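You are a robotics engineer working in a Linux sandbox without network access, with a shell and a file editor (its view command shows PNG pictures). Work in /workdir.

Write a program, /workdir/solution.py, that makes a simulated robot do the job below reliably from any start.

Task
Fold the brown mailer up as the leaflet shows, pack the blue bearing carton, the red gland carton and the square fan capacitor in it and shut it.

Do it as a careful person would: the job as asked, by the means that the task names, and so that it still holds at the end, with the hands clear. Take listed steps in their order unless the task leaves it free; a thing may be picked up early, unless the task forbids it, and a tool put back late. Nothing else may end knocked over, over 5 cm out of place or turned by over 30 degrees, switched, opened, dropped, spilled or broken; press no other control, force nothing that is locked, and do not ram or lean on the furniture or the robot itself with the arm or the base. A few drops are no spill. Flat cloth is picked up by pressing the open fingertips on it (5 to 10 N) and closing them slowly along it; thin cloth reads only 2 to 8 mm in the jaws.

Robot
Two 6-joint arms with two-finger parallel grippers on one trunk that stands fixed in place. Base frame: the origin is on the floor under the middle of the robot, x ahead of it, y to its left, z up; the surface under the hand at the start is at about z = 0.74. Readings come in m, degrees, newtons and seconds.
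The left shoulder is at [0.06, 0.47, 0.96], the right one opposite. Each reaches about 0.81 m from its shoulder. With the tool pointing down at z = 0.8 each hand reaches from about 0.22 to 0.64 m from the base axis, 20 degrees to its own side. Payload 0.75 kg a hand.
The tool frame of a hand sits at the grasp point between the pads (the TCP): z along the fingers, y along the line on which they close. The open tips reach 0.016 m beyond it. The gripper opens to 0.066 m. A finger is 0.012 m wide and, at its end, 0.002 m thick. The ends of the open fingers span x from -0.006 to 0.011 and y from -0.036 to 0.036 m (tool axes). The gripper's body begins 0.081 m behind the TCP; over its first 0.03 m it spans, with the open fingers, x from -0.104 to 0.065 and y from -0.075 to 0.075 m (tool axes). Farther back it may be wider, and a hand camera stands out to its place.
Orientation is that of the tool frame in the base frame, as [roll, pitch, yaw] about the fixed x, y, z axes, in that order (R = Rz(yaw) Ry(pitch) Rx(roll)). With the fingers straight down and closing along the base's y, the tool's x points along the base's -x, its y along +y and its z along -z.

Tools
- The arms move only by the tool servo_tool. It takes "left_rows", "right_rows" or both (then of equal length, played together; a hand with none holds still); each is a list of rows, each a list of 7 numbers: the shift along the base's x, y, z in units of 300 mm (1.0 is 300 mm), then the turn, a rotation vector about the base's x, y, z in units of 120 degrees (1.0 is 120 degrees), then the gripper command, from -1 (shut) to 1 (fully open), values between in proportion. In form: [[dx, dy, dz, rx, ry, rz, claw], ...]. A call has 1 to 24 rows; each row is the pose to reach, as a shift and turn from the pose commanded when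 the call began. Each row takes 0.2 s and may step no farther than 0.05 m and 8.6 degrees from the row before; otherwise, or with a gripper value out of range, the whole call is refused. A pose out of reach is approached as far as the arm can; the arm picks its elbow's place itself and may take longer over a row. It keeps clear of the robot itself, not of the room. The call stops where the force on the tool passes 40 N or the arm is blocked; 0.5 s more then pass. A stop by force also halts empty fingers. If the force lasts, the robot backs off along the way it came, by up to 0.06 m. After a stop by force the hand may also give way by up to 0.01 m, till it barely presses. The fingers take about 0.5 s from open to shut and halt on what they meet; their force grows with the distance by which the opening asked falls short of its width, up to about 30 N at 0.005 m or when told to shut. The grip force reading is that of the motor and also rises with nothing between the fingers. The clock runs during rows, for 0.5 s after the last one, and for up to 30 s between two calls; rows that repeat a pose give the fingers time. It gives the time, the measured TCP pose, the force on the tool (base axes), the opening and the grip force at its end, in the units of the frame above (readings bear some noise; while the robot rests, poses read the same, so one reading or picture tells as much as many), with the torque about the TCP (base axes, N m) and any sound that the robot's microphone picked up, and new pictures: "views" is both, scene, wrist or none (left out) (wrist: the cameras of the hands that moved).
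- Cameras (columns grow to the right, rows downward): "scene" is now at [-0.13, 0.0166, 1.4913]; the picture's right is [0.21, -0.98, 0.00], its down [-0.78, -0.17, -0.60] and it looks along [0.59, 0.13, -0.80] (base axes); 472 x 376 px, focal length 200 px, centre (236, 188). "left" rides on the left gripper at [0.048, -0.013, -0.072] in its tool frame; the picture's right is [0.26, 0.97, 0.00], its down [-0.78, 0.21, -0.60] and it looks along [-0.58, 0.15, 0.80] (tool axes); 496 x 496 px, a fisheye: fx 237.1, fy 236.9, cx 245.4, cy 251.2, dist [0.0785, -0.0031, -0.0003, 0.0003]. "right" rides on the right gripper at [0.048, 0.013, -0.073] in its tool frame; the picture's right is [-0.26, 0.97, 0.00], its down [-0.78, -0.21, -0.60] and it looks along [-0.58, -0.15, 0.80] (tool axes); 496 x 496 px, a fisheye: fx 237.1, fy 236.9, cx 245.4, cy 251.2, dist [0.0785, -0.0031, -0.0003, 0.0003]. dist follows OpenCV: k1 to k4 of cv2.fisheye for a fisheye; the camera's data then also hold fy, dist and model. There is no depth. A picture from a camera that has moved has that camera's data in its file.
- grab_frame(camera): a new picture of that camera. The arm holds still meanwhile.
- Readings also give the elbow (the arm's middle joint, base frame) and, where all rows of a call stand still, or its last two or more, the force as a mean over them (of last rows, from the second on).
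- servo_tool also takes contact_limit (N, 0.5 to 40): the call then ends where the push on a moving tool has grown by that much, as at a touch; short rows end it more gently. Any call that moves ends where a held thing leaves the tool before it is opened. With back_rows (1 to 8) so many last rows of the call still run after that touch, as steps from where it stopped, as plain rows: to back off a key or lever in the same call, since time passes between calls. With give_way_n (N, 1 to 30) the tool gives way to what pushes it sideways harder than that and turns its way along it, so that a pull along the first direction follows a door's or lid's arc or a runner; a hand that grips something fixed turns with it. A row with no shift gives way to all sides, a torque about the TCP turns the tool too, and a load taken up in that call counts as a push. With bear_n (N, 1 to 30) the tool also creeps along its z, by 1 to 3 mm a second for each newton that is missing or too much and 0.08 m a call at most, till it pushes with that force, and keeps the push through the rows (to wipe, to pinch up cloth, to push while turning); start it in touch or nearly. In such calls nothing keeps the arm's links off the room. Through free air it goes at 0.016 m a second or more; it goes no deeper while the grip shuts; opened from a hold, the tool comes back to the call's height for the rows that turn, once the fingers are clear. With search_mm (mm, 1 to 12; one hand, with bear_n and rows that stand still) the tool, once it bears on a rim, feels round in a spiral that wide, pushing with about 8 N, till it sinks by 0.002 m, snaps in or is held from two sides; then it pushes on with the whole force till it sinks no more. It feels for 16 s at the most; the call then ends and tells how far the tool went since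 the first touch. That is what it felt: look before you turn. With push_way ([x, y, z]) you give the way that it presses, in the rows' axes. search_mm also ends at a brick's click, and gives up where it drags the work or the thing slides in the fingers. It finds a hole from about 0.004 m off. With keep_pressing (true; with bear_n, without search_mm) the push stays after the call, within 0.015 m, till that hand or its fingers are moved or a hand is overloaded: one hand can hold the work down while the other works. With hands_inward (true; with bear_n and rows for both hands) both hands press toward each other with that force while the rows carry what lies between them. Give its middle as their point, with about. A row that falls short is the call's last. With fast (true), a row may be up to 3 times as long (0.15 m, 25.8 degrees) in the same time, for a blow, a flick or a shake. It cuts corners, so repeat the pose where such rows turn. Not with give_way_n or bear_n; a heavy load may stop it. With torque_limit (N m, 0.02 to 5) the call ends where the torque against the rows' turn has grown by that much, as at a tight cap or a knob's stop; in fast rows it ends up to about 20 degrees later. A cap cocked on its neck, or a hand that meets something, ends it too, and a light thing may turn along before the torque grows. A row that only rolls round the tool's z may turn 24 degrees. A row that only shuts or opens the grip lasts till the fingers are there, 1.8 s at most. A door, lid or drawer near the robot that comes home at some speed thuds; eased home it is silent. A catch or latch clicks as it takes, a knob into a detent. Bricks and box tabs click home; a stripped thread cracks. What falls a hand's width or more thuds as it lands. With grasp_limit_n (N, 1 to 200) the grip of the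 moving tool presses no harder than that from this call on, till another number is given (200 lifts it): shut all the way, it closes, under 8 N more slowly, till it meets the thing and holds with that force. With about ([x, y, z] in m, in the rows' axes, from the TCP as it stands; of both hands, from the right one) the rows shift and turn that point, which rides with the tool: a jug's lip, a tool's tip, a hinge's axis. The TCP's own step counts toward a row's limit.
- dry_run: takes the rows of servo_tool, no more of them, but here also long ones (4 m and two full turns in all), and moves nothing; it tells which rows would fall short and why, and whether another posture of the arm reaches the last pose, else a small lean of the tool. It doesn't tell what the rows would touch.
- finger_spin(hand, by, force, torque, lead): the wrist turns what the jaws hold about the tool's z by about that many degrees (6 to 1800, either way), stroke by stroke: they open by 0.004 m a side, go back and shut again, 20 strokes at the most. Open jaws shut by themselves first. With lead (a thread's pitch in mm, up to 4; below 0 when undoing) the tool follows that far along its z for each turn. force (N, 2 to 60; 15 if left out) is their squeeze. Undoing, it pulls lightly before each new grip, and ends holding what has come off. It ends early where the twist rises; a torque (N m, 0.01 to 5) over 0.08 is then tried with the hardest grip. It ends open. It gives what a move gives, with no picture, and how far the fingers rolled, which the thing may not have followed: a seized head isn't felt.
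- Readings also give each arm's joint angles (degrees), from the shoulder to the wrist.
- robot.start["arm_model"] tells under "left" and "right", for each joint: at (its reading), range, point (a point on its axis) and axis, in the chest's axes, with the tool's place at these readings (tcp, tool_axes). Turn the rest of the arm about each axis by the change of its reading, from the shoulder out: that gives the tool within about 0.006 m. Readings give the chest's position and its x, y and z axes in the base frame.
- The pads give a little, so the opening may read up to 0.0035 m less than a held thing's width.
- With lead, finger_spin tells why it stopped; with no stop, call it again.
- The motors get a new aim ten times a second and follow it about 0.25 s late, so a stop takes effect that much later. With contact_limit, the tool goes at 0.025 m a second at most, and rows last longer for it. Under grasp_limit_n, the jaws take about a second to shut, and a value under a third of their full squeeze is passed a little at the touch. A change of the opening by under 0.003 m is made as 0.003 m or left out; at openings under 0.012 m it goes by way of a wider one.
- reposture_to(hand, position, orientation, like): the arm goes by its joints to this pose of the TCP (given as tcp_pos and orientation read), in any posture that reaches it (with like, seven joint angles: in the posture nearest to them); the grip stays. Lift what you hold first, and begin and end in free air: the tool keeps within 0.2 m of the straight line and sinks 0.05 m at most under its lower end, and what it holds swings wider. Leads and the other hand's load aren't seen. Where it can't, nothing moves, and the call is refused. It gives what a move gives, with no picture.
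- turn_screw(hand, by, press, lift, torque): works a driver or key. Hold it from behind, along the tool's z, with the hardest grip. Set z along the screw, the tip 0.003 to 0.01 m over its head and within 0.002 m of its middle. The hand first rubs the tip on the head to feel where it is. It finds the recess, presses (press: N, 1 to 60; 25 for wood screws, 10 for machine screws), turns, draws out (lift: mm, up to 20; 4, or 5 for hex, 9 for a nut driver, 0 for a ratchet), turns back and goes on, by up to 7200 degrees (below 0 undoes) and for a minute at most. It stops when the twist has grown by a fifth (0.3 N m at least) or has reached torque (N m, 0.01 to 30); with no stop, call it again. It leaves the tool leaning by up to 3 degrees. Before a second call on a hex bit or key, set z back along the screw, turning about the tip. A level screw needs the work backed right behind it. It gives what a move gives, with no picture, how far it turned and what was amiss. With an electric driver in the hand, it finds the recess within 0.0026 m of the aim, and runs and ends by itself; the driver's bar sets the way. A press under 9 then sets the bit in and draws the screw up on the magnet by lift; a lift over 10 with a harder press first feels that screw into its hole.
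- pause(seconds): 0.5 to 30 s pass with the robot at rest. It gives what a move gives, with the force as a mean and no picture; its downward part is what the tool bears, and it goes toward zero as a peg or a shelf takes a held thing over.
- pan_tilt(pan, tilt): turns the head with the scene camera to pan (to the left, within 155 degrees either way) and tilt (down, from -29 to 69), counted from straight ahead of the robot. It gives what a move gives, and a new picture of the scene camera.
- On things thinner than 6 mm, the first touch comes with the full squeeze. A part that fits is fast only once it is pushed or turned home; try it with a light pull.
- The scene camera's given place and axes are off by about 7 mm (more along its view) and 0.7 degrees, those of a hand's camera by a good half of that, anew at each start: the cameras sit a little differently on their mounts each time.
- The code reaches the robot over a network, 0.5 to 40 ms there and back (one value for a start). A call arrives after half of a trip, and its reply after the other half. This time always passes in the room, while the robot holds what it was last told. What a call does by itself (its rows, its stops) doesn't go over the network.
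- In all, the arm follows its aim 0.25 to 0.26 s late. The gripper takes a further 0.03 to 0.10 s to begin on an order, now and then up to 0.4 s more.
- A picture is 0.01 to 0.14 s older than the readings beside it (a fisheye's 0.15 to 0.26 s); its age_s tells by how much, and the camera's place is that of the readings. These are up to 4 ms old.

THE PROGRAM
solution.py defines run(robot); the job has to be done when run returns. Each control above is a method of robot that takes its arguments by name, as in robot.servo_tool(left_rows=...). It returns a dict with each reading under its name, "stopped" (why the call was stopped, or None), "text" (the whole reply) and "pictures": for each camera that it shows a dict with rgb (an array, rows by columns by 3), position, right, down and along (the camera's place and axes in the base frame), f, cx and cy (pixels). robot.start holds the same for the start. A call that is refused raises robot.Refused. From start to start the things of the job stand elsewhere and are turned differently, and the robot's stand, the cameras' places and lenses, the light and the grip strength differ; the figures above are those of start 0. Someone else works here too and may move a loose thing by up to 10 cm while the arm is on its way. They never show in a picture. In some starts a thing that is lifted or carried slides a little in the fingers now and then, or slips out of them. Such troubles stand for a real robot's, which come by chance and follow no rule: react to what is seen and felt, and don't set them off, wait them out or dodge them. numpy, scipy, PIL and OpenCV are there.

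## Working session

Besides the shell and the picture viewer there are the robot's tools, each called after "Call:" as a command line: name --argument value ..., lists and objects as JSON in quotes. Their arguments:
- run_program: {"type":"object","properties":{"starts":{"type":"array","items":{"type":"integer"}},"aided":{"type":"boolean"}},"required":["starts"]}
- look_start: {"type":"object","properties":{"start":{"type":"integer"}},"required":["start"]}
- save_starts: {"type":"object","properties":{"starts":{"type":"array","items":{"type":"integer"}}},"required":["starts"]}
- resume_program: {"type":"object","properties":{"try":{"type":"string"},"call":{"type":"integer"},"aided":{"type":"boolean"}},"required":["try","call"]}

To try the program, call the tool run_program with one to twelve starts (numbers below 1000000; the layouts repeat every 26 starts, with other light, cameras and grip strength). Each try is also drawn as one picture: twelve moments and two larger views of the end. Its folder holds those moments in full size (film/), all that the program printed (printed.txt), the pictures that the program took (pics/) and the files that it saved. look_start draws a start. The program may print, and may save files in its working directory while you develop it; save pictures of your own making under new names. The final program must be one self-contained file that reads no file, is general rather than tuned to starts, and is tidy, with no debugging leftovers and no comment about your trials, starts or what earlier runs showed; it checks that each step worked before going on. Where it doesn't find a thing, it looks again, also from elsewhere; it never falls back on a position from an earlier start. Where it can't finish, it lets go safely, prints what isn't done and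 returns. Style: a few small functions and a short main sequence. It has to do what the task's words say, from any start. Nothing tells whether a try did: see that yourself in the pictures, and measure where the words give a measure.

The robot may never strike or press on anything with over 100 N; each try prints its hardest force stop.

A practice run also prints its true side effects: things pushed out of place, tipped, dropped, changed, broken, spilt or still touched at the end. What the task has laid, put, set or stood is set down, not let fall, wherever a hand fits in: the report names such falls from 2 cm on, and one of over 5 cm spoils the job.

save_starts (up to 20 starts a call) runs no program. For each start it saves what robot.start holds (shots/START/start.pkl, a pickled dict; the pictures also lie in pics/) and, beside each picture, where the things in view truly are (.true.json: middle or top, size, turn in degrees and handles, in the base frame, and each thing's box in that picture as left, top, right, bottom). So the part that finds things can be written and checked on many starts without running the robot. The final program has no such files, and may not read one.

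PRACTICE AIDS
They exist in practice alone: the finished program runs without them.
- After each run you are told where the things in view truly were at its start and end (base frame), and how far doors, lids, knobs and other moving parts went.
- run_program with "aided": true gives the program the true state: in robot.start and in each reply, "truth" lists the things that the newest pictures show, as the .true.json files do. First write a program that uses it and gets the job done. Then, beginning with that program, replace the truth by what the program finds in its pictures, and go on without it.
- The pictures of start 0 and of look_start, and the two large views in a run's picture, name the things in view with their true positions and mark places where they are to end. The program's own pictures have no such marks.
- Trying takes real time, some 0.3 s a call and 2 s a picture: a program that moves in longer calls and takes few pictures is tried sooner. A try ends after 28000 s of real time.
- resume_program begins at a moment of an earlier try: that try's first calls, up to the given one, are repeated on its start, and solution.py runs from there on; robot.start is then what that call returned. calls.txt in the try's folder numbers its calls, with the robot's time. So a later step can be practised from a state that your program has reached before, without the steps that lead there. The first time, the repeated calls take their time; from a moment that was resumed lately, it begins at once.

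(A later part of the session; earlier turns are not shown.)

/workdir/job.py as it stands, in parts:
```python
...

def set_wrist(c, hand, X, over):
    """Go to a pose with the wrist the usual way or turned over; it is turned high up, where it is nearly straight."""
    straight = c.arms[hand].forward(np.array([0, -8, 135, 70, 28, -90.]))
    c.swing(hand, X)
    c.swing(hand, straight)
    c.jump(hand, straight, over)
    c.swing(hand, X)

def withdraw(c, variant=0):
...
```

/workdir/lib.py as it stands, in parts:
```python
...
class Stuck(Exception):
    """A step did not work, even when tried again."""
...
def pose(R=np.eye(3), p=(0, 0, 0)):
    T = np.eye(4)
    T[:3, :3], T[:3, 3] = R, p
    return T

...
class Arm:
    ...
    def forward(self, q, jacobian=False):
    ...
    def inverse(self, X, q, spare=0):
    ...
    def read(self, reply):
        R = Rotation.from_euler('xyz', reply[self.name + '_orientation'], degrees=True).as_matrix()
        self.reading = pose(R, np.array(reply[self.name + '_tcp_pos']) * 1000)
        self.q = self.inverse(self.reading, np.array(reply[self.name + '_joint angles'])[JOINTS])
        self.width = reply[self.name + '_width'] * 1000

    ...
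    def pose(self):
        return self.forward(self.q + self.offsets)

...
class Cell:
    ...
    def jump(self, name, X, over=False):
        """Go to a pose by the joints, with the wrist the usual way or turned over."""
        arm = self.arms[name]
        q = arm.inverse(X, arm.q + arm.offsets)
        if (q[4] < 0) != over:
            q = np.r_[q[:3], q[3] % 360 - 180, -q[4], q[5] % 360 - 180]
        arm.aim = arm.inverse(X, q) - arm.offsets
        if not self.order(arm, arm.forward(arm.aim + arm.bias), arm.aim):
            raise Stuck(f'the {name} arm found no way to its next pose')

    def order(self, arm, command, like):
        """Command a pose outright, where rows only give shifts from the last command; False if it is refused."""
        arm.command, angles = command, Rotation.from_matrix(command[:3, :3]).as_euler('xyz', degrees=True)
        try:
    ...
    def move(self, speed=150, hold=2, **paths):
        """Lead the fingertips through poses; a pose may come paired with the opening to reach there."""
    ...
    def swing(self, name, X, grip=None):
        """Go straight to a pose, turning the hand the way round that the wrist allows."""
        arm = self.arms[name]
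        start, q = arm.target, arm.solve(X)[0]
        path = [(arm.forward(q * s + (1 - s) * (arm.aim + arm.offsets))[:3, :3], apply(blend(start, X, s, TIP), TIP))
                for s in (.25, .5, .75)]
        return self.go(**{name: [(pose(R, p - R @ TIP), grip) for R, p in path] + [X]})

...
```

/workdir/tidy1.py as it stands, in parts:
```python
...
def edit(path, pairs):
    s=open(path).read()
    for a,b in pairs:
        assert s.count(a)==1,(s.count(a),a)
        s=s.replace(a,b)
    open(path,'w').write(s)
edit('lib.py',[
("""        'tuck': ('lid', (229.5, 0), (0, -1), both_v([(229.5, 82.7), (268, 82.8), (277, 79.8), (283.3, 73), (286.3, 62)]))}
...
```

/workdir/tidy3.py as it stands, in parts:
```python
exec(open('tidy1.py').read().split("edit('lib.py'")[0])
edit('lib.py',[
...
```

```bash
cd /workdir && sed -n 370,760p job.py
```

```text
def wall_grip(c, hand, angle):
    """The pose that holds the back wall by its end, under the lid's wing."""
    s, lean = SIDE[hand], np.radians(65)
    grip = tool([102, s * 85, CARD / 2], [-np.cos(lean), -s * np.sin(lean), 0], [0, 0, -s])
    return c.box @ panel_frames({'back': angle})['back'] @ grip

def hold_back_wall(c, hand, angle=86):
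    for _ in range(3):
        c.swing(hand, raised(backed(wall_grip(c, hand, c.angles['back']), 85), 10), 32)
        c.go(80, **{hand: [backed(wall_grip(c, hand, c.angles['back']), length) for length in (50, 0)]})
        if pinch(c, hand):
            c.arms[hand].load, c.angles['back'] = -7 * UP, angle
            return c.move(**{hand: wall_grip(c, hand, angle)})
        let_go(c, hand)
        c.swing(hand, place(c, hand, [-60, 200, 130], 35))
        c.look(HANDS, ['back'])
    raise Stuck('the back wall could not be held')

def sweep_back_ear(c, hand, most=165):
    """Push the ear round with the shut fingers, nearly flat to the back wall."""
    def poke(bend, out=40, up=0):
        lean, tilt = np.interp(bend, [30, 70], [57, 53]), np.interp(bend, [-28, 0, 40, 100, 160], [2, 5, 15, 18, 20])
        return place(c, hand, on_panel(c, hand, 'back ear', 98, 95 + out, 4, back_ear=bend) + up * UP, lean, tilt=tilt)
    c.move(**{hand: (poke(-25, 75, 15), 0)})
    c.go(**{hand: poke(-28)})
    c.move(100, **{hand: [poke(bend) for bend in np.linspace(-10, most, 12)]})
    snap(c, 'swept', ('scene',))
    c.move(**{hand: [poke(bend) for bend in (135, 110, 85, 60, 45)] + [poke(30, 70, 50)]})
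    c.angles[hand + ' back ear'] = 86

def pinch_front_ear(c, hand):
    """Sweep the ear round with one finger and pinch it to the front wall with the other."""
    at = lambda u, width, w, z=28: (place(c, hand, [u, w, z], 35, roll=180, point=finger(width)), width)
    arm = c.arms[hand]
    c.swing(hand, *at(-104, 0, 146, 90))
    c.go(**{hand: at(-104, 0, 132)})
    c.move(80, **{hand: [at(-76, 0, 139), at(-76, 32, 137), at(-76, 52, 125), at(-76, 58, 103)]})
    c.move(80, **{hand: [at(-76, 52, 78), at(-72, 32, 62)]})
    c.squeeze = 12
    c.move(hold=4, **{hand: (at(-56, 6, 60)[0], 0)})
    snap(c, 'pinch', ('scene',))
    c.squeeze, pinched = 200, 4 < arm.width < 13 and norm(arm.shortfall(arm.target)) < 9
    c.move(80, **{hand: [at(-56, 22, 62), at(-56, 34, 80), at(-56, 38, 102), at(-72, 50, 116), at(-72, 50, 150, 90)]})
    return pinched

def fold_ears(c, hand):
    """Fold in both ears on one side."""
    front, back, pinched = hand + ' front ear', hand + ' back ear', False
    c.look(HANDS)
    for _ in range(3):
        if c.angles[back] < 45:
            sweep_back_ear(c, hand)
        pinched = pinched or pinch_front_ear(c, hand)
        c.angles[front] = 86 * pinched
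        stand_by(c, hand)
        c.look(HANDS, search={back: (86, -5, 25)})
        snap(c, 'ears', ('scene', hand))
        if pinched and c.angles[back] > 45:
            return
    raise Stuck(f'the {hand} ears would not fold in')

def side_grip(c, hand, fold, reach, lean=None, width=None):
    """The upper fingertip on the inner wall; the lower one on the outer wall, unless `lean` and `width` are given."""
    top = min(.47 * fold, 64)
    upper = on_panel(c, hand, 'inner', -12, 168.2 + reach, outer=90, top=top, inner=fold - top)
    lower = on_panel(c, hand, 'outer', -12, 127.7, outer=90)
    if lean is None:
        lean, width = np.degrees(np.arctan2(upper[2] - lower[2], lower[1] - upper[1])), norm(upper - lower)
    return place(c, hand, upper, lean, point=finger(-width), tilt=np.interp(lean, [10, 45], [20, 6])), width

def raise_side(c, hand):
    """Lift the side wall by its end, then push it upright close to its top crease, so that this will bend most."""
    def at(radius, angle, width=0):
        lean = np.interp(angle, [15, 50], [45, 50])
        return place(c, hand, side_arc(-12, 98.2, radius, angle), lean, point=finger(-width), tilt=6), width
    c.move(**{hand: at(158, 22)})
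    c.go(**{hand: at(142, 2.2)})
    c.move(60, **{hand: [at(120, 1), at(113, 15)]})
    c.move(100, **{hand: [at(112 - angle / 14, angle) for angle in range(28, 101, 12)]})
    c.move(**{hand: [at(110, 80), at(112, 60), at(112, 42), at(78, 34)]})
    c.move(80, **{hand: [at(77, 48), at(77, 62, 20), at(77, 76, 40), at(77, 90, 46)]})
    snap(c, 'near', ('scene',))

# Stages of rolling a side wall over: its fold, the upper fingertip's reach, and perhaps the hand's lean and opening.
ROLLING = [(60, 8, 50, 46), (90, 11, 50, 44), (115, 16, 46, 40), (135, 26), (155, 33), (170, 36), (180, 37)]

def roll_side(c, hand, stages):
    """Roll the side wall over the ears and pinch it."""
    for stage in stages:
        c.move(60, **{hand: side_grip(c, hand, *stage)})
    pinch(c, hand)
    snap(c, 'shut', ('scene',))
    c.move(**{hand: side_grip(c, hand, 180, 39, -6, 9)[0]})

def lock_side(c, hand):
    """Rock the pinched side wall, which draws its inner half down; tells whether both tabs clicked home."""
    arm = c.arms[hand]
    pivot, arm.load = where(c, hand, finger(arm.width)), -4 * UP
    def rock(lean, squeeze):
        c.squeeze = squeeze
        c.move(hold=3, **{hand: (None, 0)})
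        c.move(hold=3, **{hand: (place(c, hand, pivot, lean, point=finger(arm.width), tilt=20), 0)})
        snap(c, f'rock{lean}', ('scene',))
    for _ in range(4):
        if c.clicks < 2:
            rock(9, 4 if arm.width < 11 else 200)
            rock(-7, 200)
    return c.clicks >= 2

def fold_side(c, hand):
    fold_ears(c, hand)
    c.clicks = 0
    raise_side(c, hand)
    for stages in (ROLLING, *[ROLLING[:3:-1] + ROLLING[3:]] * 2):
        c.arms[hand].load = np.zeros(3)
        roll_side(c, hand, stages)
        if lock_side(c, hand):
            c.angles.update({f'{hand} {name}': 90 for name in ('outer', 'top', 'inner', 'front ear', 'back ear')})
            return
    raise Stuck(f'the tabs of the {hand} side would not click in')

def square_up(c):
    """With both side walls in the hands, draw the tray to the place where it is packed."""
    goal = planar(BENCH - 30, 0, 0)
    for arm in c.arms.values():
        arm.load = np.zeros(3)
    c.move(40, **each(lambda hand: goal @ inv(c.box) @ c.arms[hand].target))
    c.box = goal

def seat_sides(c):
    """Press both side walls down on their tabs."""
    top = lambda w, z: each(lambda hand: (place(c, hand, [-15, w, z], 45, roll=-60), 0))
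    c.move(hold=3, **each(lambda hand: (None, 26)))
    c.move(**each(lambda hand: [place(c, hand, [-12, 95, z], lean, tilt=20) for z, lean in ((50, 0), (95, 12))]))
    c.move(**top(86, 90))
    for w in (87, 83):
        c.go(**top(w, 72))
        c.move(30, **top(w, 65))
        press(c, 12, *HANDS)
        snap(c, 'seat', ('scene', 'left'))
        seated = all(56 < where(c, hand)[2] < 72 for hand in HANDS)
        press(c, 0, *HANDS)
    c.move(**top(86, 90))
    stand_by(c, *HANDS)
    if not seated:
        raise Stuck('the side walls do not stand as they should')

def loosen_sides(c):
    """Bend the ends of the side walls up a little, so that a finger gets under them later."""
    stand_by(c, *HANDS)
    for hand in HANDS:
        pry_up(c, hand, hand + ' inner', 0, 229.7, 45)

def fold_back(c):
    loosen_ears(c, 'back')
    set_wrists(c, True, 'back')
    overbend(c, 'back', reach_under_ears, 160)
    set_wrists(c, False, 'back')
    slide(c, BENCH)

def fold_front(c):
    """The wrists can't roll far enough in one go, so the ears are taken twice."""
    loosen_ears(c, 'front')
    overbend(c, 'front', reach_under_ears, 156)
    set_wrists(c, True, 'front')
    overbend(c, 'front', reach_over_ears, 178, 34)
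    set_wrists(c, False, 'front')
    stand_by(c, *HANDS)

def fold_left(c):
    """The right hand holds the back wall upright meanwhile."""
    c.look(HANDS, ['back'])
    hold_back_wall(c, 'right')
    fold_side(c, 'left')

def fold_right(c):
    """The left hand holds the mailer down by its finished side meanwhile."""
    press(c, 7, 'left')
    let_go(c, 'right')
    c.swing('right', place(c, 'right', [-60, 200, 130], 35))
    fold_side(c, 'right')

def finish_tray(c):
    c.angles.update(front=89, back=89)
    square_up(c)
    seat_sides(c)
    c.look(HANDS, ['lid'])
    snap(c, 'tray', ('scene', 'left', 'right'))
    withdraw(c)

# ---------------------------------------------------------------- packing

# Where each item is laid in the mailer, and how the hand leans there.
SPOTS = {'blue bearing carton': (-18, -32, -4), 'red gland carton': (-18, 32, -4), 'square fan capacitor': (28, 0, -25)}

def carry_in(c, hand, name):
    """Carry the held item round the lid and over a side wall, and set it down in the mailer."""
    (u, v, lean), s = SPOTS[name], SIDE[hand]
    at = lambda u, v, z, lean=lean: c.box @ hand_at([u, v, CARD + 4.5 + z], 180, lean)
    steps = (lambda: c.swing(hand, at(-40, 270 * s, 30, 0)),
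             c.look,
             lambda: c.move(**{hand: [at(-35, 200 * s, 80, -4), at(u - 20, v, 80)]}),
             lambda: c.go(60, **{hand: at(u - 4, v, 62)}),
             lambda: c.go(60, **{hand: at(u, v, 22)}))
    for step in steps:
        step()
        if c.arms[hand].width < 20:
            return False
    for z in (12, 0):
        if c.arms[hand].pose[2, 3] < c.arms[hand].target[2, 3] + 3:
            c.move(30, **{hand: at(u, v, z)})
    say('set', where(c, hand), c.arms[hand].bias)
    c.squeeze, c.carrying = 200, None
    c.move(hold=3, **{hand: (None, ITEMS[name][1] + 9)})
    c.move(80, **{hand: at(u - 10 * (lean < -10), v, 80)})
    snap(c, 'laid', (hand, 'scene'))
    say(item_truth(c, name))
    c.move(**{hand: [at(u - 25, v, 90), at(-40, 270 * s, 100, 0)]})
    return True

def fell_inside(c, hand, name):
    """Look below the hand for an item that slipped from the fingers; tells whether it lies in the mailer."""
    below = c.arms[hand].pose[:2, 3]
    c.move(**{hand: (at_height(c.arms[hand].target, 100), OPEN)})
    c.items[name] = search_item(c.bare_view(hand), name, below, 70, 2)[0]
    say('fell', name, c.items[name][:2, 3], item_truth(c, name))
    c.move(**{hand: c.box @ hand_at([-40, 270 * SIDE[hand], 105], 180)})
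    return (abs(apply(inv(c.box), c.items[name][:3, 3])[:2]) < [55, 90]).all()

def pack(c, name):
    """Take an item and lay it in the mailer; one that can't be held well where it lies is moved first."""
    for attempt in range(6):
        hand = close_in(c, name)
        holds = grasps(c, hand, name, SPOTS[name][2:], attempt)
        if not holds:
            park(c, name, BENCH)
        elif pick(c, hand, name, holds[0]) is not None:
            done = carry_in(c, hand, name)
            c.squeeze, c.carrying = 200, None
            done = done or fell_inside(c, hand, name)
            c.swing(hand, lookout(hand), OPEN)
            if done:
                del c.items[name]
                return
    raise Stuck(f'the {name} could not be packed')

# ---------------------------------------------------------------- shutting the lid

def tuck_grip(c, hand, bend):
    """The pose that holds the tuck flap by its end, from the side, when it is bent by `bend`."""
    s = SIDE[hand]
    grip = tool([263, s * 62, CARD / 2], [0, -s, 0], [0, 0, s])
    return c.box @ panel_frames({**c.angles, 'tuck': bend})['tuck'] @ grip

def bend_tuck(c, hand='right'):
    """Bend the tuck flap just so far that its spring will later hold the lid shut."""
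    c.angles.update(lid=0, tuck=0)
    for _ in range(3):
        c.swing(hand, backed(tuck_grip(c, hand, c.angles['tuck']), 100), 26)
        c.look([hand], ['lid', 'tuck'])
        X = tuck_grip(c, hand, c.angles['tuck'])
        c.go(100, **{hand: [backed(X, 45), X]})
        if pinch(c, hand):
            c.arms[hand].load = -5 * UP
            c.move(**{hand: [tuck_grip(c, hand, bend) for bend in (*range(0, 136, 15), 115, 95, 74)]})
            c.angles['tuck'] = 60
        bent = holds_card(c, hand)
        let_go(c, hand)
        if bent:
            return
    raise Stuck('the tuck flap could not be held')

def wing_grip(c, hand, lid, bend):
    """The pose that holds a wing of the lid by its outer edge, tipped outward as far as the pinch allows."""
    s, lean, wing = SIDE[hand], np.radians(72 - .9 * max(lid, 0)), hand + ' wing'
    grip = tool([198, s * 131, CARD / 2], [-np.cos(lean), -s * np.sin(lean), 0], [0, 0, -s], TIP - [0, 0, 12])
    tipped = about(TIP, [s * np.interp(bend, [60, 89, 98], [0, 4, 10]), 0, 0])
    return c.box @ panel_frames({**c.angles, 'lid': lid, wing: bend})[wing] @ grip @ tipped

def beside_wing(c, hand):
    return place(c, hand, [0, 280, 150], 60, roll=-45)

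def pinch_wings(c):
    for hand in HANDS:
        set_wrist(c, hand, beside_wing(c, hand), True)
        c.swing(hand, backed(wing_grip(c, hand, 0, 0), 80), 36)
    for _ in range(3):
        c.look(HANDS, ['lid', 'tuck'])
        grips = each(lambda hand: wing_grip(c, hand, c.angles['lid'], 0))
        c.go(100, **{hand: [(backed(X, 40), 36), X] for hand, X in grips.items()})
        if pinch(c, *HANDS):
            return
        let_go(c, *HANDS)
    raise Stuck('the wings of the lid could not be held')

def lead_wings_in(c):
    """Turn both wings forward together and draw the lid down by them till they are between the walls."""
    c.box = planar(BENCH + 35, 8, 0)
    c.move(60, **each(lambda hand: wing_grip(c, hand, 0, 0)))
    for arm in c.arms.values():
        arm.load = -2 * UP
    c.move(**each(lambda hand: [wing_grip(c, hand, 0, bend) for bend in np.linspace(0, 84, 8)]))
    for arm in c.arms.values():
        arm.load = np.array([0, -3 * arm.side, -2])
    c.move(**each(lambda hand: wing_grip(c, hand, 0, 98)))
    c.squeeze = 8
    stages = (10, 98), (20, 98), (30, 98), (40, 96), (50, 93)
    c.move(60, **each(lambda hand: [wing_grip(c, hand, lid, bend) for lid, bend in stages]))
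    snap(c, 'down', ('scene',))
    c.squeeze = 200
    for arm in c.arms.values():
        arm.load = -1 * UP
    c.move(**each(lambda hand: wing_grip(c, hand, 50, 89)))
    c.angles.update({'lid': 50, 'tuck': 55, 'left wing': 89, 'right wing': 89})

def leave_wing(c, hand):
    X = c.arms[hand].target
    c.arms[hand].load = np.zeros(3)
    c.move(hold=4, **{hand: (None, 26)})
    c.move(60, **{hand: [pose(p=shift) @ X for shift in ([-36, 0, 10], [-44, 40 * SIDE[hand], 22])]})
    c.move(**{hand: place(c, hand, [-40, 200, 130], 66, 30, 0)})
    set_wrist(c, hand, beside_wing(c, hand), False)

def astride(c, hand, lid, bend, back):
    """One fingertip on the tuck flap and the other on the lid, `back` from their crease."""
    rear = on_panel(c, hand, 'lid', 229.5 - back, -20, lid=lid)
    front = on_panel(c, hand, 'tuck', 229.5 + 35, -20, lid=lid, tuck=bend)
    width, lean = norm(rear - front), np.degrees(np.arctan2(rear[2] - front[2], rear[0] - front[0]))
    return place(c, hand, rear, lean, 0, 90, finger(width), 20 - lean / 2), width

def cage_lid(c, hand):
    """Set the open fingers astride the lid's front crease, so that the lid can't spring up."""
    stand_by(c, hand)
    c.look([hand], ['lid', 'tuck'])
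    X, width = astride(c, hand, 48, 54, 26)
    c.swing(hand, raised(X, 35), width)
    c.go(**{hand: raised(X, 10)})
    c.push(hand, [(X, width)])
    snap(c, 'corner', ('scene',))

def behind(c, hand, u, w=24, z=42):
    return place(c, hand, [u, w, z], 55, 110, -75, TIP + [5, 0, 0])

def back_stop(c, hand):
    """Set the shut fingers against the back wall, so that the mailer can't slide away."""
    c.move(**{hand: [(behind(c, hand, 75, 170, 100), 0), behind(c, hand, 75, 50, 70)]})
    c.go(80, **{hand: behind(c, hand, 68)})
    c.move(20, **{hand: behind(c, hand, 58)})
    c.box = c.box @ pose(p=[where(c, hand, TIP + [5, 0, 0])[0] - 58, 0, 0])

def tuck_in(c, hand):
    """Push the tuck flap under the lid, lower it behind the front wall and press; tells whether the lid went home."""
    def on_lid(lid, lean):
        return place(c, hand, on_panel(c, hand, 'lid', 188, -20, lid=lid), lean, 0, 90, finger(62), 20), 62
    stages = (48, 75, 30), (49, 95, 35), (50, 116, 42), (56, 116, 44), (62, 116, 45), (68, 116, 45)
    c.push(hand, [astride(c, hand, *stage) for stage in stages])
    snap(c, 'in', ('scene', hand))
    c.push(hand, [on_lid(71, 2), on_lid(81, -2)])
    c.move(40, **{hand: on_lid(91, -4)})
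    for force in (14, 20, 26):
        press(c, force, hand)
        snap(c, 'pressed', ('scene', hand))
        height = where(c, hand)[2]
        if height < 68:
            break
    press(c, 0, hand)
    c.move(**{hand: raised(c.arms[hand].target, 60)})
    c.angles.update({'lid': 88, 'tuck': 90})
    return height < 71

def fold_wings(c):
    pinch_wings(c)
    lead_wings_in(c)
    if not holds_card(c, *HANDS):
        raise Stuck('a wing of the lid slipped from the fingers')

def shut_lid(c):
    """The right hand takes over the lid and shuts it, while the left one keeps the mailer from sliding."""
    leave_wing(c, 'right')
    cage_lid(c, 'right')
    leave_wing(c, 'left')
    stand_by(c, 'left')
    c.look(['left'], ['lid', 'tuck'])
    back_stop(c, 'left')
    home = tuck_in(c, 'right')
    c.move(left=[behind(c, 'left', 72, 40, 60), behind(c, 'left', 75, 170, 100)])
    stand_by(c, *HANDS)
    c.look(HANDS)
    lid = search_angle([c.view(name) for name in ('scene', *HANDS)], c.box, c.angles, 'lid', np.arange(90, 0, -10))
    say('lid', lid)
```

```bash
cd /workdir && sed -n '760,$p' job.py; cat build.py; cat sol_main.py
```

```text
    say('lid', lid)
    snap(c, 'end', ('scene', 'left', 'right'))
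    if lid < 80 or not home:
        raise Stuck('the lid would not stay shut')

# ---------------------------------------------------------------- the job

def stand_clear(c):
    """Set down what is carried, open both hands, draw them back along the fingers and take them up out of the way."""
    if c.carrying:
        c.move(40, **{c.carrying: at_height(c.arms[c.carrying].target, 22)})
    c.squeeze, c.carrying = 200, None
    let_go(c, *HANDS, width=OPEN)
    c.move(**each(lambda hand: at_height(c.arms[hand].target, 170)))

STEPS = [('find the mailer', find_blank), ('make room', make_room), ('loosen the side walls', loosen_sides),
         ('raise the back wall', fold_back), ('raise the front wall', fold_front),
         ('fold the left side', fold_left), ('fold the right side', fold_right), ('seat the side walls', finish_tray),
         *[(f'pack the {name}', lambda c, name=name: pack(c, name)) for name in SPOTS],
         ('bend the tuck flap', bend_tuck), ('fold the wings in', fold_wings), ('shut the lid', shut_lid)]

def run(robot):
    c, steps = resume(robot, list(STEPS))
    try:
        while steps:
            steps[0][1](c)
            mark(c, f's{STEPS.index(steps[0]) + 1}')
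            steps.pop(0)
        if UNTIL[0] < 99: return  # dev
        withdraw(c)
    except (Stuck, ValueError, robot.Refused) as trouble:
        print(f'Stopped because {trouble}. Not done:', ', '.join(name for name, _ in steps))
        stand_clear(c)
"""lib.py + job.py -> final.py, without the development hooks"""
import re,ast,sys
src=open('lib.py').read()+'\n'+open('job.py').read()
src=src.replace('resume(robot, list(STEPS))','Cell(robot), list(STEPS)').replace('box, angles, self.count = fit_mailer','box, angles, _ = fit_mailer')
out=[l for l in src.split('\n') if not re.match(r'\s*(say|snap|mark)\(|from dev import|def say\(',l) and not l.endswith('# dev')]
src='\n'.join(out)
src=re.sub(r'\n{3,}','\n\n',src)
src=re.sub(r'\n\n(?=def |class |# ----)','\n\n\n',src)
src=re.sub(r'(# ----[^\n]*)\n\n\n',r'\1\n\n',src)
src=re.sub(r'(\n    [^\n]*)\n\n(?=[A-Z])',r'\1\n\n\n',src)
head='"""Fold the mailer, pack the two cartons and the capacitor in it, and shut it.\n\nLengths are in mm and angles in degrees.\n"""\n'
src=head+src
ast.parse(src); open('final.py','w').write(src); print(len(src.split('\n')),'lines')
import sys; sys.path.insert(0,'/workdir')
from job import *
```

```bash
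cd /workdir && cp job.py job_064.py && cp lib.py lib_064.py && cat > tidy4.py <<'EOF'
exec(open('tidy1.py').read().split("edit('lib.py'")[0])
edit('job.py', [('''def set_wrist(c, hand, X, over):
    """Go to a pose with the wrist the usual way or turned over; it is turned high up, where it is nearly straight."""
    straight = c.arms[hand].forward(np.array([0, -8, 135, 70, 28, -90.]))
    c.swing(hand, X)
    c.swing(hand, straight)
    c.jump(hand, straight, over)
    c.swing(hand, X)
''','''# Joint angles, high beside the work, that lead the wrist through its straight position and back to the same pose.
TURNING = np.array([[0., -8, 135, *wrist] for wrist in ((70, 28, -90), (-20, 28, 0), (-20, -28, 0), (-110, -28, 90))])

def set_wrist(c, hand, X, over):
    """Go to a pose with the wrist the usual way or turned over."""
    arm, way = c.arms[hand], TURNING if over else TURNING[::-1]
    c.swing(hand, X)
    c.swing(hand, arm.forward(way[0]))
    for a, b in zip(way, way[1:]):
        c.move(**{hand: [arm.forward(q) for q in np.linspace(a, b, 12)[1:]]})
    if (arm.q[4] < 0) != over:
        c.jump(hand, arm.target, over)
    c.swing(hand, X)
''')])
edit('lib.py', [('''        """Go to a pose by the joints, with the wrist the usual way or turned over."""
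''','''        """Go to a pose by the joints, with the wrist the usual way or turned over; by rows if that is refused."""
'''),('''        arm.aim = arm.inverse(X, q) - arm.offsets
        if not self.order(arm, arm.forward(arm.aim + arm.bias), arm.aim):
            raise Stuck(f'the {name} arm found no way to its next pose')
''','''        arm.aim = arm.inverse(X, q) - arm.offsets
        if not self.order(arm, arm.forward(arm.aim + arm.bias), arm.aim):
            arm.aim = arm.q
            self.swing(name, X)
        if (arm.q[4] < 0) != over:
            raise Stuck(f'the {name} wrist would not turn over')
''')])
EOF
python3 tidy4.py && python3 build.py && cp final.py solution.py && awk 'length>120' solution.py && python3 -c "import solution" && python3 -m pyflakes solution.py 2>/dev/null | head
```

```text
1570 lines
```

Call:
run_program --starts '[54,39,32,33,34,35]'

```text
start 54: the program ran to its end; ended at 1317 s after 794 calls; force stops 0; side effects: none; picture: runs/069_start54/film.png
truly, at the start (base frame, m): brown mailer middle [0.265, 0.025, 0.741], turned -108.0 degrees; blue bearing carton middle [0.446, 0.383, 0.748], turned -71.0 degrees; brown mailer inside top [0.269, 0.024, 0.743], turned -108.0 degrees; red gland carton middle [0.489, 0.257, 0.749], turned -172.0 degrees; square fan capacitor middle [0.387, -0.239, 0.748], turned -104.0 degrees; brown mailer right back ear middle [0.31, -0.116, 0.741], turned to 0.0 degrees (shut 90.0, open 0.0); brown mailer right outer wall middle [0.224, -0.098, 0.741], turned to -0.0 degrees (shut 90.0, open 0.0); brown mailer right wall top middle [0.213, -0.132, 0.741], turned to 0.0 degrees (shut 90.0, open 0.0); brown mailer back wall middle [0.349, -0.003, 0.741], turned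 to -0.0 degrees (shut 90.0, open 0.0); brown mailer right inner wall middle [0.203, -0.164, 0.741], turned to 0.0 degrees (shut 90.0, open 0.0); brown mailer left inner wall middle [0.328, 0.214, 0.741], turned to 0.0 degrees (shut 90.0, open 0.0); brown mailer right lid wing middle [0.397, -0.135, 0.741], turned to 0.0 degrees (shut 90.0, open 0.0); brown mailer right front ear middle [0.145, -0.062, 0.741], turned to -0.0 degrees (shut 90.0, open 0.0); brown mailer left wall top middle [0.317, 0.181, 0.741], turned to 0.0 degrees (shut 90.0, open 0.0); brown mailer lid middle [0.431, -0.03, 0.741], turned to -0.0 degrees (shut 90.0, open 0.0); brown mailer front wall middle [0.182, 0.053, 0.741], turned to 0.0 degrees (shut 90.0, open 0.0)
truly, at the end (base frame, m): blue motor stator middle [0.338, -0.74, 0.765], turned -90.0 degrees; brown mailer left wall top middle [0.418, 0.1, 0.804], turned to 91.4 degrees (shut 90.0, open 0.0); brown mailer right wall top middle [0.412, -0.09, 0.805], turned to 84.0 degrees (shut 90.0, open 0.0); brown mailer left outer wall middle [0.418, 0.103, 0.773], turned to 89.6 degrees (shut 90.0, open 0.0); brown mailer left lid wing middle [0.419, 0.092, 0.779], turned to 89.0 degrees (shut 90.0, open 0.0); brown mailer right outer wall middle [0.411, -0.094, 0.773], turned to 89.6 degrees (shut 90.0, open 0.0); brown mailer right inner wall middle [0.412, -0.087, 0.774], turned to 95.3 degrees (shut 90.0, open 0.0); drive end shield middle [0.265, -0.83, 0.779], turned -90.0 degrees
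truly, parts that move: brown mailer right back ear turns from 90 (shut) to 0 (open) degrees: 0 at the start, -34.2 to 168 on the way, 89.5 at the end; brown mailer right outer wall turns from 90 (shut) to 0 (open) degrees: -0 at the start, -0.1 to 90.5 on the way, 89.6 at the end; brown mailer right wall top turns from 90 (shut) to 0 (open) degrees: 0 at the start, -0.2 to 99.4 on the way, 84 at the end; brown mailer back wall turns from 90 (shut) to 0 (open) degrees: -0 at the start, -0.1 to 150.6 on the way, 91.1 at the end; brown mailer right inner wall turns from 90 (shut) to 0 (open) degrees: 0 at the start, 0 to 108.9 on the way, 95.3 at the end; brown mailer left inner wall turns from 90 (shut) to 0 (open) degrees: 0 at the start, 0 to 111.6 on the way, 88 at the end; brown mailer right lid wing turns from 90 (shut) to 0 (open) degrees: 0 at the start, -1.4 to 95.2 on the way, 89 at the end; brown mailer right front ear turns from 90 (shut) to 0 (open) degrees: -0 at the start, -75.8 to 172 on the way, 89.5 at the end

start 39: the program ran to its end; ended at 1347 s after 832 calls; force stops 0; side effects: none; picture: runs/069_start39/film.png
truly, at the start (base frame, m): brown mailer middle [0.351, 0.086, 0.741], turned -119.0 degrees; blue bearing carton middle [0.578, 0.335, 0.748], turned -102.0 degrees; brown mailer inside top [0.355, 0.084, 0.743], turned -119.0 degrees; red gland carton middle [0.438, 0.346, 0.749], turned -101.0 degrees; square fan capacitor middle [0.246, -0.38, 0.748], turned -128.0 degrees; brown mailer right back ear middle [0.368, -0.061, 0.741], turned to 0.0 degrees (shut 90.0, open 0.0); brown mailer right outer wall middle [0.287, -0.027, 0.741], turned to -0.0 degrees (shut 90.0, open 0.0); brown mailer right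 wall top middle [0.27, -0.058, 0.741], turned to 0.0 degrees (shut 90.0, open 0.0); brown mailer right inner wall middle [0.253, -0.087, 0.741], turned to 0.0 degrees (shut 90.0, open 0.0); brown mailer right lid wing middle [0.449, -0.096, 0.741], turned to 0.0 degrees (shut 90.0, open 0.0); brown mailer back wall middle [0.428, 0.043, 0.741], turned to -0.0 degrees (shut 90.0, open 0.0); brown mailer right front ear middle [0.217, 0.024, 0.741], turned to -0.0 degrees (shut 90.0, open 0.0); brown mailer lid middle [0.503, 0.0, 0.741], turned to -0.0 degrees (shut 90.0, open 0.0); brown mailer front wall middle [0.275, 0.129, 0.741], turned to 0.0 degrees (shut 90.0, open 0.0); brown mailer left inner wall middle [0.449, 0.26, 0.741], turned to 0.0 degrees (shut 90.0, open 0.0); brown mailer left wall top middle [0.432, 0.23, 0.741], turned to 0.0 degrees (shut 90.0, open 0.0)
truly, at the end (base frame, m): blue motor stator middle [0.338, -0.79, 0.765], turned -90.0 degrees; brown mailer left wall top middle [0.415, 0.105, 0.805], turned to 87.9 degrees (shut 90.0, open 0.0); brown mailer right wall top middle [0.412, -0.085, 0.804], turned to 92.4 degrees (shut 90.0, open 0.0); brown mailer left outer wall middle [0.415, 0.109, 0.773], turned to 89.6 degrees (shut 90.0, open 0.0); brown mailer left lid wing middle [0.416, 0.098, 0.779], turned to 89.0 degrees (shut 90.0, open 0.0); brown mailer right outer wall middle [0.412, -0.088, 0.773], turned to 89.6 degrees (shut 90.0, open 0.0); brown mailer right inner wall middle [0.412, -0.081, 0.773], turned to 87.0 degrees (shut 90.0, open 0.0)
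truly, parts that move: brown mailer right back ear turns from 90 (shut) to 0 (open) degrees: 0 at the start, -34.4 to 170.7 on the way, 89.5 at the end; brown mailer right outer wall turns from 90 (shut) to 0 (open) degrees: -0 at the start, -0.1 to 90.5 on the way, 89.6 at the end; brown mailer right wall top turns from 90 (shut) to 0 (open) degrees: 0 at the start, -0.3 to 99.4 on the way, 92.4 at the end; brown mailer right inner wall turns from 90 (shut) to 0 (open) degrees: 0 at the start, 0 to 106.4 on the way, 87 at the end; brown mailer right lid wing turns from 90 (shut) to 0 (open) degrees: 0 at the start, -3.1 to 95.3 on the way, 89 at the end; brown mailer back wall turns from 90 (shut) to 0 (open) degrees: -0 at the start, -0.2 to 150.5 on the way, 91.2 at the end; brown mailer right front ear turns from 90 (shut) to 0 (open) degrees: -0 at the start, -75.8 to 172 on the way, 89.5 at the end; brown mailer lid turns from 90 (shut) to 0 (open) degrees: -0 at the start, -0.6 to 91.2 on the way, 91.2 at the end

start 32: the program ran to its end; ended at 1364 s after 834 calls; force stops 0; side effects: none; picture: runs/069_start32/film.png
truly, at the start (base frame, m): brown mailer middle [0.357, -0.038, 0.741], turned -84.0 degrees; blue bearing carton middle [0.251, 0.204, 0.748], turned 79.0 degrees; brown mailer inside top [0.361, -0.037, 0.743], turned -84.0 degrees; red gland carton middle [0.317, 0.258, 0.749], turned 177.0 degrees; square fan capacitor middle [0.269, -0.291, 0.748], turned 173.0 degrees; brown mailer left wall top middle [0.338, 0.126, 0.741], turned to 0.0 degrees (shut 90.0, open 0.0); brown mailer left inner wall middle [0.334, 0.16, 0.741], turned to 0.0 degrees (shut 90.0, open 0.0); brown mailer left back ear middle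 [0.429, 0.091, 0.741], turned to 0.0 degrees (shut 90.0, open 0.0); brown mailer left outer wall middle [0.342, 0.091, 0.741], turned to -0.0 degrees (shut 90.0, open 0.0); brown mailer left lid wing middle [0.518, 0.091, 0.741], turned to 0.0 degrees (shut 90.0, open 0.0); brown mailer left front ear middle [0.257, 0.072, 0.741], turned to -0.0 degrees (shut 90.0, open 0.0); brown mailer back wall middle [0.444, -0.028, 0.741], turned to -0.0 degrees (shut 90.0, open 0.0); brown mailer lid middle [0.53, -0.018, 0.741], turned to -0.0 degrees (shut 90.0, open 0.0); brown mailer front wall middle [0.269, -0.047, 0.741], turned to 0.0 degrees (shut 90.0, open 0.0); brown mailer right front ear middle [0.284, -0.167, 0.741], turned to -0.0 degrees (shut 90.0, open 0.0); brown mailer right outer wall middle [0.371, -0.167, 0.741], turned to -0.0 degrees (shut 90.0, open 0.0)
truly, at the end (base frame, m): brown mailer left wall top middle [0.414, 0.105, 0.805], turned to 88.8 degrees (shut 90.0, open 0.0); brown mailer left outer wall middle [0.414, 0.108, 0.773], turned to 89.6 degrees (shut 90.0, open 0.0); brown mailer right wall top middle [0.411, -0.086, 0.805], turned to 82.4 degrees (shut 90.0, open 0.0); brown mailer left lid wing middle [0.415, 0.097, 0.779], turned to 89.0 degrees (shut 90.0, open 0.0); brown mailer right outer wall middle [0.411, -0.089, 0.773], turned to 89.6 degrees (shut 90.0, open 0.0); brown mailer right inner wall middle [0.411, -0.082, 0.774], turned to 96.9 degrees (shut 90.0, open 0.0); blue motor stator middle [0.388, -0.84, 0.765], turned -90.0 degrees
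truly, parts that move: brown mailer left wall top turns from 90 (shut) to 0 (open) degrees: 0 at the start, 0 to 98 on the way, 88.8 at the end; brown mailer left inner wall turns from 90 (shut) to 0 (open) degrees: 0 at the start, 0 to 110.5 on the way, 90.6 at the end; brown mailer left back ear turns from 90 (shut) to 0 (open) degrees: 0 at the start, -34.3 to 168 on the way, 89.5 at the end; brown mailer left outer wall turns from 90 (shut) to 0 (open) degrees: -0 at the start, -0.2 to 90.6 on the way, 89.6 at the end; brown mailer left lid wing turns from 90 (shut) to 0 (open) degrees: 0 at the start, -0.5 to 94.8 on the way, 89 at the end; brown mailer left front ear turns from 90 (shut) to 0 (open) degrees: -0 at the start, -75.8 to 169.4 on the way, 89.5 at the end; brown mailer back wall turns from 90 (shut) to 0 (open) degrees: -0 at the start, -0.3 to 103.3 on the way, 91.2 at the end; brown mailer lid turns from 90 (shut) to 0 (open) degrees: -0 at the start, -0.8 to 91.2 on the way, 91.2 at the end

start 33: the program ran to its end; ended at 1315 s after 796 calls; force stops 0; side effects: none; picture: runs/069_start33/film.png
truly, at the start (base frame, m): brown mailer middle [0.309, 0.089, 0.741], turned -80.0 degrees; blue bearing carton middle [0.272, 0.487, 0.748], turned 62.0 degrees; brown mailer inside top [0.313, 0.09, 0.743], turned -80.0 degrees; red gland carton middle [0.478, 0.32, 0.749], turned -165.0 degrees; square fan capacitor middle [0.406, -0.389, 0.748], turned 164.0 degrees; brown mailer right outer wall middle [0.332, -0.039, 0.741], turned to -0.0 degrees (shut 90.0, open 0.0); brown mailer right front ear middle [0.245, -0.044, 0.741], turned to -0.0 degrees (shut 90.0, open 0.0); brown mailer right wall top middle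 [0.338, -0.073, 0.741], turned to 0.0 degrees (shut 90.0, open 0.0); brown mailer right inner wall middle [0.344, -0.107, 0.741], turned to 0.0 degrees (shut 90.0, open 0.0); brown mailer front wall middle [0.222, 0.074, 0.741], turned to 0.0 degrees (shut 90.0, open 0.0); brown mailer right back ear middle [0.415, -0.013, 0.741], turned to 0.0 degrees (shut 90.0, open 0.0); brown mailer back wall middle [0.396, 0.105, 0.741], turned to -0.0 degrees (shut 90.0, open 0.0); brown mailer left inner wall middle [0.274, 0.285, 0.741], turned to 0.0 degrees (shut 90.0, open 0.0); brown mailer left back ear middle [0.373, 0.223, 0.741], turned to 0.0 degrees (shut 90.0, open 0.0); brown mailer left wall top middle [0.28, 0.252, 0.741], turned to 0.0 degrees (shut 90.0, open 0.0); brown mailer left outer wall middle [0.286, 0.217, 0.741], turned to -0.0 degrees (shut 90.0, open 0.0)
truly, at the end (base frame, m): blue motor stator middle [0.388, -0.74, 0.765], turned -90.0 degrees; brown mailer left wall top middle [0.418, 0.102, 0.804], turned to 94.1 degrees (shut 90.0, open 0.0); brown mailer left outer wall middle [0.418, 0.106, 0.773], turned to 89.6 degrees (shut 90.0, open 0.0); brown mailer right wall top middle [0.41, -0.088, 0.804], turned to 93.3 degrees (shut 90.0, open 0.0); brown mailer left lid wing middle [0.419, 0.094, 0.779], turned to 89.0 degrees (shut 90.0, open 0.0); brown mailer right outer wall middle [0.41, -0.091, 0.773], turned to 89.6 degrees (shut 90.0, open 0.0); drive end shield middle [0.315, -0.83, 0.779], turned -90.0 degrees; brown mailer right inner wall middle [0.411, -0.084, 0.773], turned to 86.1 degrees (shut 90.0, open 0.0)
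truly, parts that move: brown mailer right outer wall turns from 90 (shut) to 0 (open) degrees: -0 at the start, -0.1 to 90.5 on the way, 89.6 at the end; brown mailer right front ear turns from 90 (shut) to 0 (open) degrees: -0 at the start, -75.4 to 172 on the way, 89.5 at the end; brown mailer right wall top turns from 90 (shut) to 0 (open) degrees: 0 at the start, -0.6 to 99.5 on the way, 93.3 at the end; brown mailer right inner wall turns from 90 (shut) to 0 (open) degrees: 0 at the start, 0 to 111.2 on the way, 86.1 at the end; brown mailer front wall turns from 90 (shut) to 0 (open) degrees: 0 at the start, -0.2 to 161.1 on the way, 89.3 at the end; brown mailer right back ear turns from 90 (shut) to 0 (open) degrees: 0 at the start, -34.8 to 172 on the way, 89.5 at the end; brown mailer back wall turns from 90 (shut) to 0 (open) degrees: -0 at the start, -0.3 to 149.7 on the way, 91.1 at the end; brown mailer left inner wall turns from 90 (shut) to 0 (open) degrees: 0 at the start, 0 to 110.9 on the way, 85.2 at the end

start 34: the program ran to its end; ended at 1281 s after 781 calls; force stops 0; side effects: none; picture: runs/069_start34/film.png
truly, at the start (base frame, m): brown mailer middle [0.255, -0.003, 0.741], turned -81.0 degrees; blue bearing carton middle [0.395, 0.201, 0.748], turned 101.0 degrees; brown mailer inside top [0.259, -0.003, 0.743], turned -81.0 degrees; red gland carton middle [0.298, 0.27, 0.749], turned -120.0 degrees; square fan capacitor middle [0.271, -0.357, 0.748], turned 176.0 degrees; brown mailer right back ear middle [0.359, -0.108, 0.741], turned to 0.0 degrees (shut 90.0, open 0.0); brown mailer right outer wall middle [0.275, -0.132, 0.741], turned to -0.0 degrees (shut 90.0, open 0.0); brown mailer right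 wall top middle [0.281, -0.166, 0.741], turned to 0.0 degrees (shut 90.0, open 0.0); brown mailer right inner wall middle [0.287, -0.2, 0.741], turned to 0.0 degrees (shut 90.0, open 0.0); brown mailer left lid wing middle [0.41, 0.134, 0.741], turned to 0.0 degrees (shut 90.0, open 0.0); brown mailer right lid wing middle [0.445, -0.084, 0.741], turned to 0.0 degrees (shut 90.0, open 0.0); brown mailer back wall middle [0.342, 0.011, 0.741], turned to -0.0 degrees (shut 90.0, open 0.0); brown mailer right front ear middle [0.188, -0.136, 0.741], turned to -0.0 degrees (shut 90.0, open 0.0); brown mailer left back ear middle [0.321, 0.129, 0.741], turned to 0.0 degrees (shut 90.0, open 0.0); brown mailer lid middle [0.427, 0.025, 0.741], turned to -0.0 degrees (shut 90.0, open 0.0); brown mailer front wall middle [0.168, -0.017, 0.741], turned to 0.0 degrees (shut 90.0, open 0.0)
truly, at the end (base frame, m): brown mailer left wall top middle [0.415, 0.101, 0.804], turned to 93.6 degrees (shut 90.0, open 0.0); brown mailer left outer wall middle [0.415, 0.104, 0.773], turned to 89.6 degrees (shut 90.0, open 0.0); brown mailer right wall top middle [0.414, -0.09, 0.804], turned to 91.7 degrees (shut 90.0, open 0.0); brown mailer left lid wing middle [0.416, 0.093, 0.779], turned to 89.0 degrees (shut 90.0, open 0.0); brown mailer right outer wall middle [0.414, -0.093, 0.773], turned to 89.6 degrees (shut 90.0, open 0.0); brown mailer right inner wall middle [0.414, -0.086, 0.773], turned to 87.7 degrees (shut 90.0, open 0.0); blue motor stator middle [0.338, -0.84, 0.765], turned -90.0 degrees
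truly, parts that move: brown mailer right back ear turns from 90 (shut) to 0 (open) degrees: 0 at the start, -33.8 to 169.3 on the way, 89.5 at the end; brown mailer right outer wall turns from 90 (shut) to 0 (open) degrees: -0 at the start, -0.3 to 90.5 on the way, 89.6 at the end; brown mailer right wall top turns from 90 (shut) to 0 (open) degrees: 0 at the start, -0.4 to 98.1 on the way, 91.7 at the end; brown mailer right inner wall turns from 90 (shut) to 0 (open) degrees: 0 at the start, 0 to 110.5 on the way, 87.7 at the end; brown mailer left lid wing turns from 90 (shut) to 0 (open) degrees: 0 at the start, -0.3 to 95 on the way, 89 at the end; brown mailer right lid wing turns from 90 (shut) to 0 (open) degrees: 0 at the start, -1.4 to 93.7 on the way, 89 at the end; brown mailer back wall turns from 90 (shut) to 0 (open) degrees: -0 at the start, -0.2 to 149.5 on the way, 91.1 at the end; brown mailer right front ear turns from 90 (shut) to 0 (open) degrees: -0 at the start, -76.4 to 172 on the way, 89.5 at the end

start 35: the program ran to its end; ended at 1366 s after 854 calls; force stops 0; side effects: none; picture: runs/069_start35/film.png
truly, at the start (base frame, m): brown mailer middle [0.342, -0.013, 0.741], turned -79.0 degrees; blue bearing carton middle [0.468, 0.253, 0.748], turned -180.0 degrees; brown mailer inside top [0.346, -0.013, 0.743], turned -79.0 degrees; red gland carton middle [0.367, 0.285, 0.749], turned 71.0 degrees; square fan capacitor middle [0.555, -0.319, 0.748], turned 101.0 degrees; brown mailer right outer wall middle [0.367, -0.141, 0.741], turned to -0.0 degrees (shut 90.0, open 0.0); brown mailer right back ear middle [0.45, -0.115, 0.741], turned to 0.0 degrees (shut 90.0, open 0.0); brown mailer right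 wall top middle [0.373, -0.175, 0.741], turned to 0.0 degrees (shut 90.0, open 0.0); brown mailer right inner wall middle [0.38, -0.209, 0.741], turned to 0.0 degrees (shut 90.0, open 0.0); brown mailer right front ear middle [0.28, -0.147, 0.741], turned to -0.0 degrees (shut 90.0, open 0.0); brown mailer back wall middle [0.429, 0.003, 0.741], turned to -0.0 degrees (shut 90.0, open 0.0); brown mailer left inner wall middle [0.305, 0.182, 0.741], turned to 0.0 degrees (shut 90.0, open 0.0); brown mailer right lid wing middle [0.535, -0.089, 0.741], turned to 0.0 degrees (shut 90.0, open 0.0); brown mailer left wall top middle [0.312, 0.149, 0.741], turned to 0.0 degrees (shut 90.0, open 0.0); brown mailer left back ear middle [0.405, 0.121, 0.741], turned to 0.0 degrees (shut 90.0, open 0.0); brown mailer left outer wall middle [0.318, 0.114, 0.741], turned to -0.0 degrees (shut 90.0, open 0.0)
truly, at the end (base frame, m): brown mailer left wall top middle [0.416, 0.098, 0.804], turned to 91.9 degrees (shut 90.0, open 0.0); brown mailer left outer wall middle [0.416, 0.101, 0.773], turned to 89.6 degrees (shut 90.0, open 0.0); brown mailer right wall top middle [0.41, -0.093, 0.804], turned to 90.6 degrees (shut 90.0, open 0.0); brown mailer left inner wall middle [0.416, 0.094, 0.773], turned to 87.5 degrees (shut 90.0, open 0.0); brown mailer left lid wing middle [0.417, 0.09, 0.779], turned to 89.0 degrees (shut 90.0, open 0.0); brown mailer right outer wall middle [0.41, -0.096, 0.773], turned to 89.6 degrees (shut 90.0, open 0.0); brown mailer right inner wall middle [0.411, -0.089, 0.773], turned to 88.7 degrees (shut 90.0, open 0.0)
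truly, parts that move: brown mailer right outer wall turns from 90 (shut) to 0 (open) degrees: -0 at the start, -2.1 to 90.5 on the way, 89.6 at the end; brown mailer right back ear turns from 90 (shut) to 0 (open) degrees: 0 at the start, -40.8 to 169.3 on the way, 89.5 at the end; brown mailer right wall top turns from 90 (shut) to 0 (open) degrees: 0 at the start, -0.6 to 98.2 on the way, 90.6 at the end; brown mailer right inner wall turns from 90 (shut) to 0 (open) degrees: 0 at the start, 0 to 110.9 on the way, 88.7 at the end; brown mailer right front ear turns from 90 (shut) to 0 (open) degrees: -0 at the start, -75.3 to 172 on the way, 89.5 at the end; brown mailer back wall turns from 90 (shut) to 0 (open) degrees: -0 at the start, -0.1 to 150.6 on the way, 91.2 at the end; brown mailer left inner wall turns from 90 (shut) to 0 (open) degrees: 0 at the start, 0 to 110.7 on the way, 87.5 at the end; brown mailer right lid wing turns from 90 (shut) to 0 (open) degrees: 0 at the start, -7.9 to 95.2 on the way, 89 at the end
```

```bash
cd /workdir; for d in runs/069_*; do echo $d; cat $d/printed.txt | head -3; done; ls runs/069_start32 runs/069_start32/film; grep -n -i "refus\|stopp\|left the" runs/069_start*/calls.txt | head -20
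```

```text
runs/069_start32
runs/069_start33
runs/069_start34
runs/069_start35
runs/069_start39
runs/069_start54
runs/069_start32:
calls.txt
film
film.png
pics
printed.txt
solution.py

runs/069_start32/film:
00_0s.png
01_51s.png
02_176s.png
03_298s.png
04_405s.png
05_515s.png
06_673s.png
07_760s.png
08_886s.png
09_1031s.png
10_1262s.png
11_1364s.png
```

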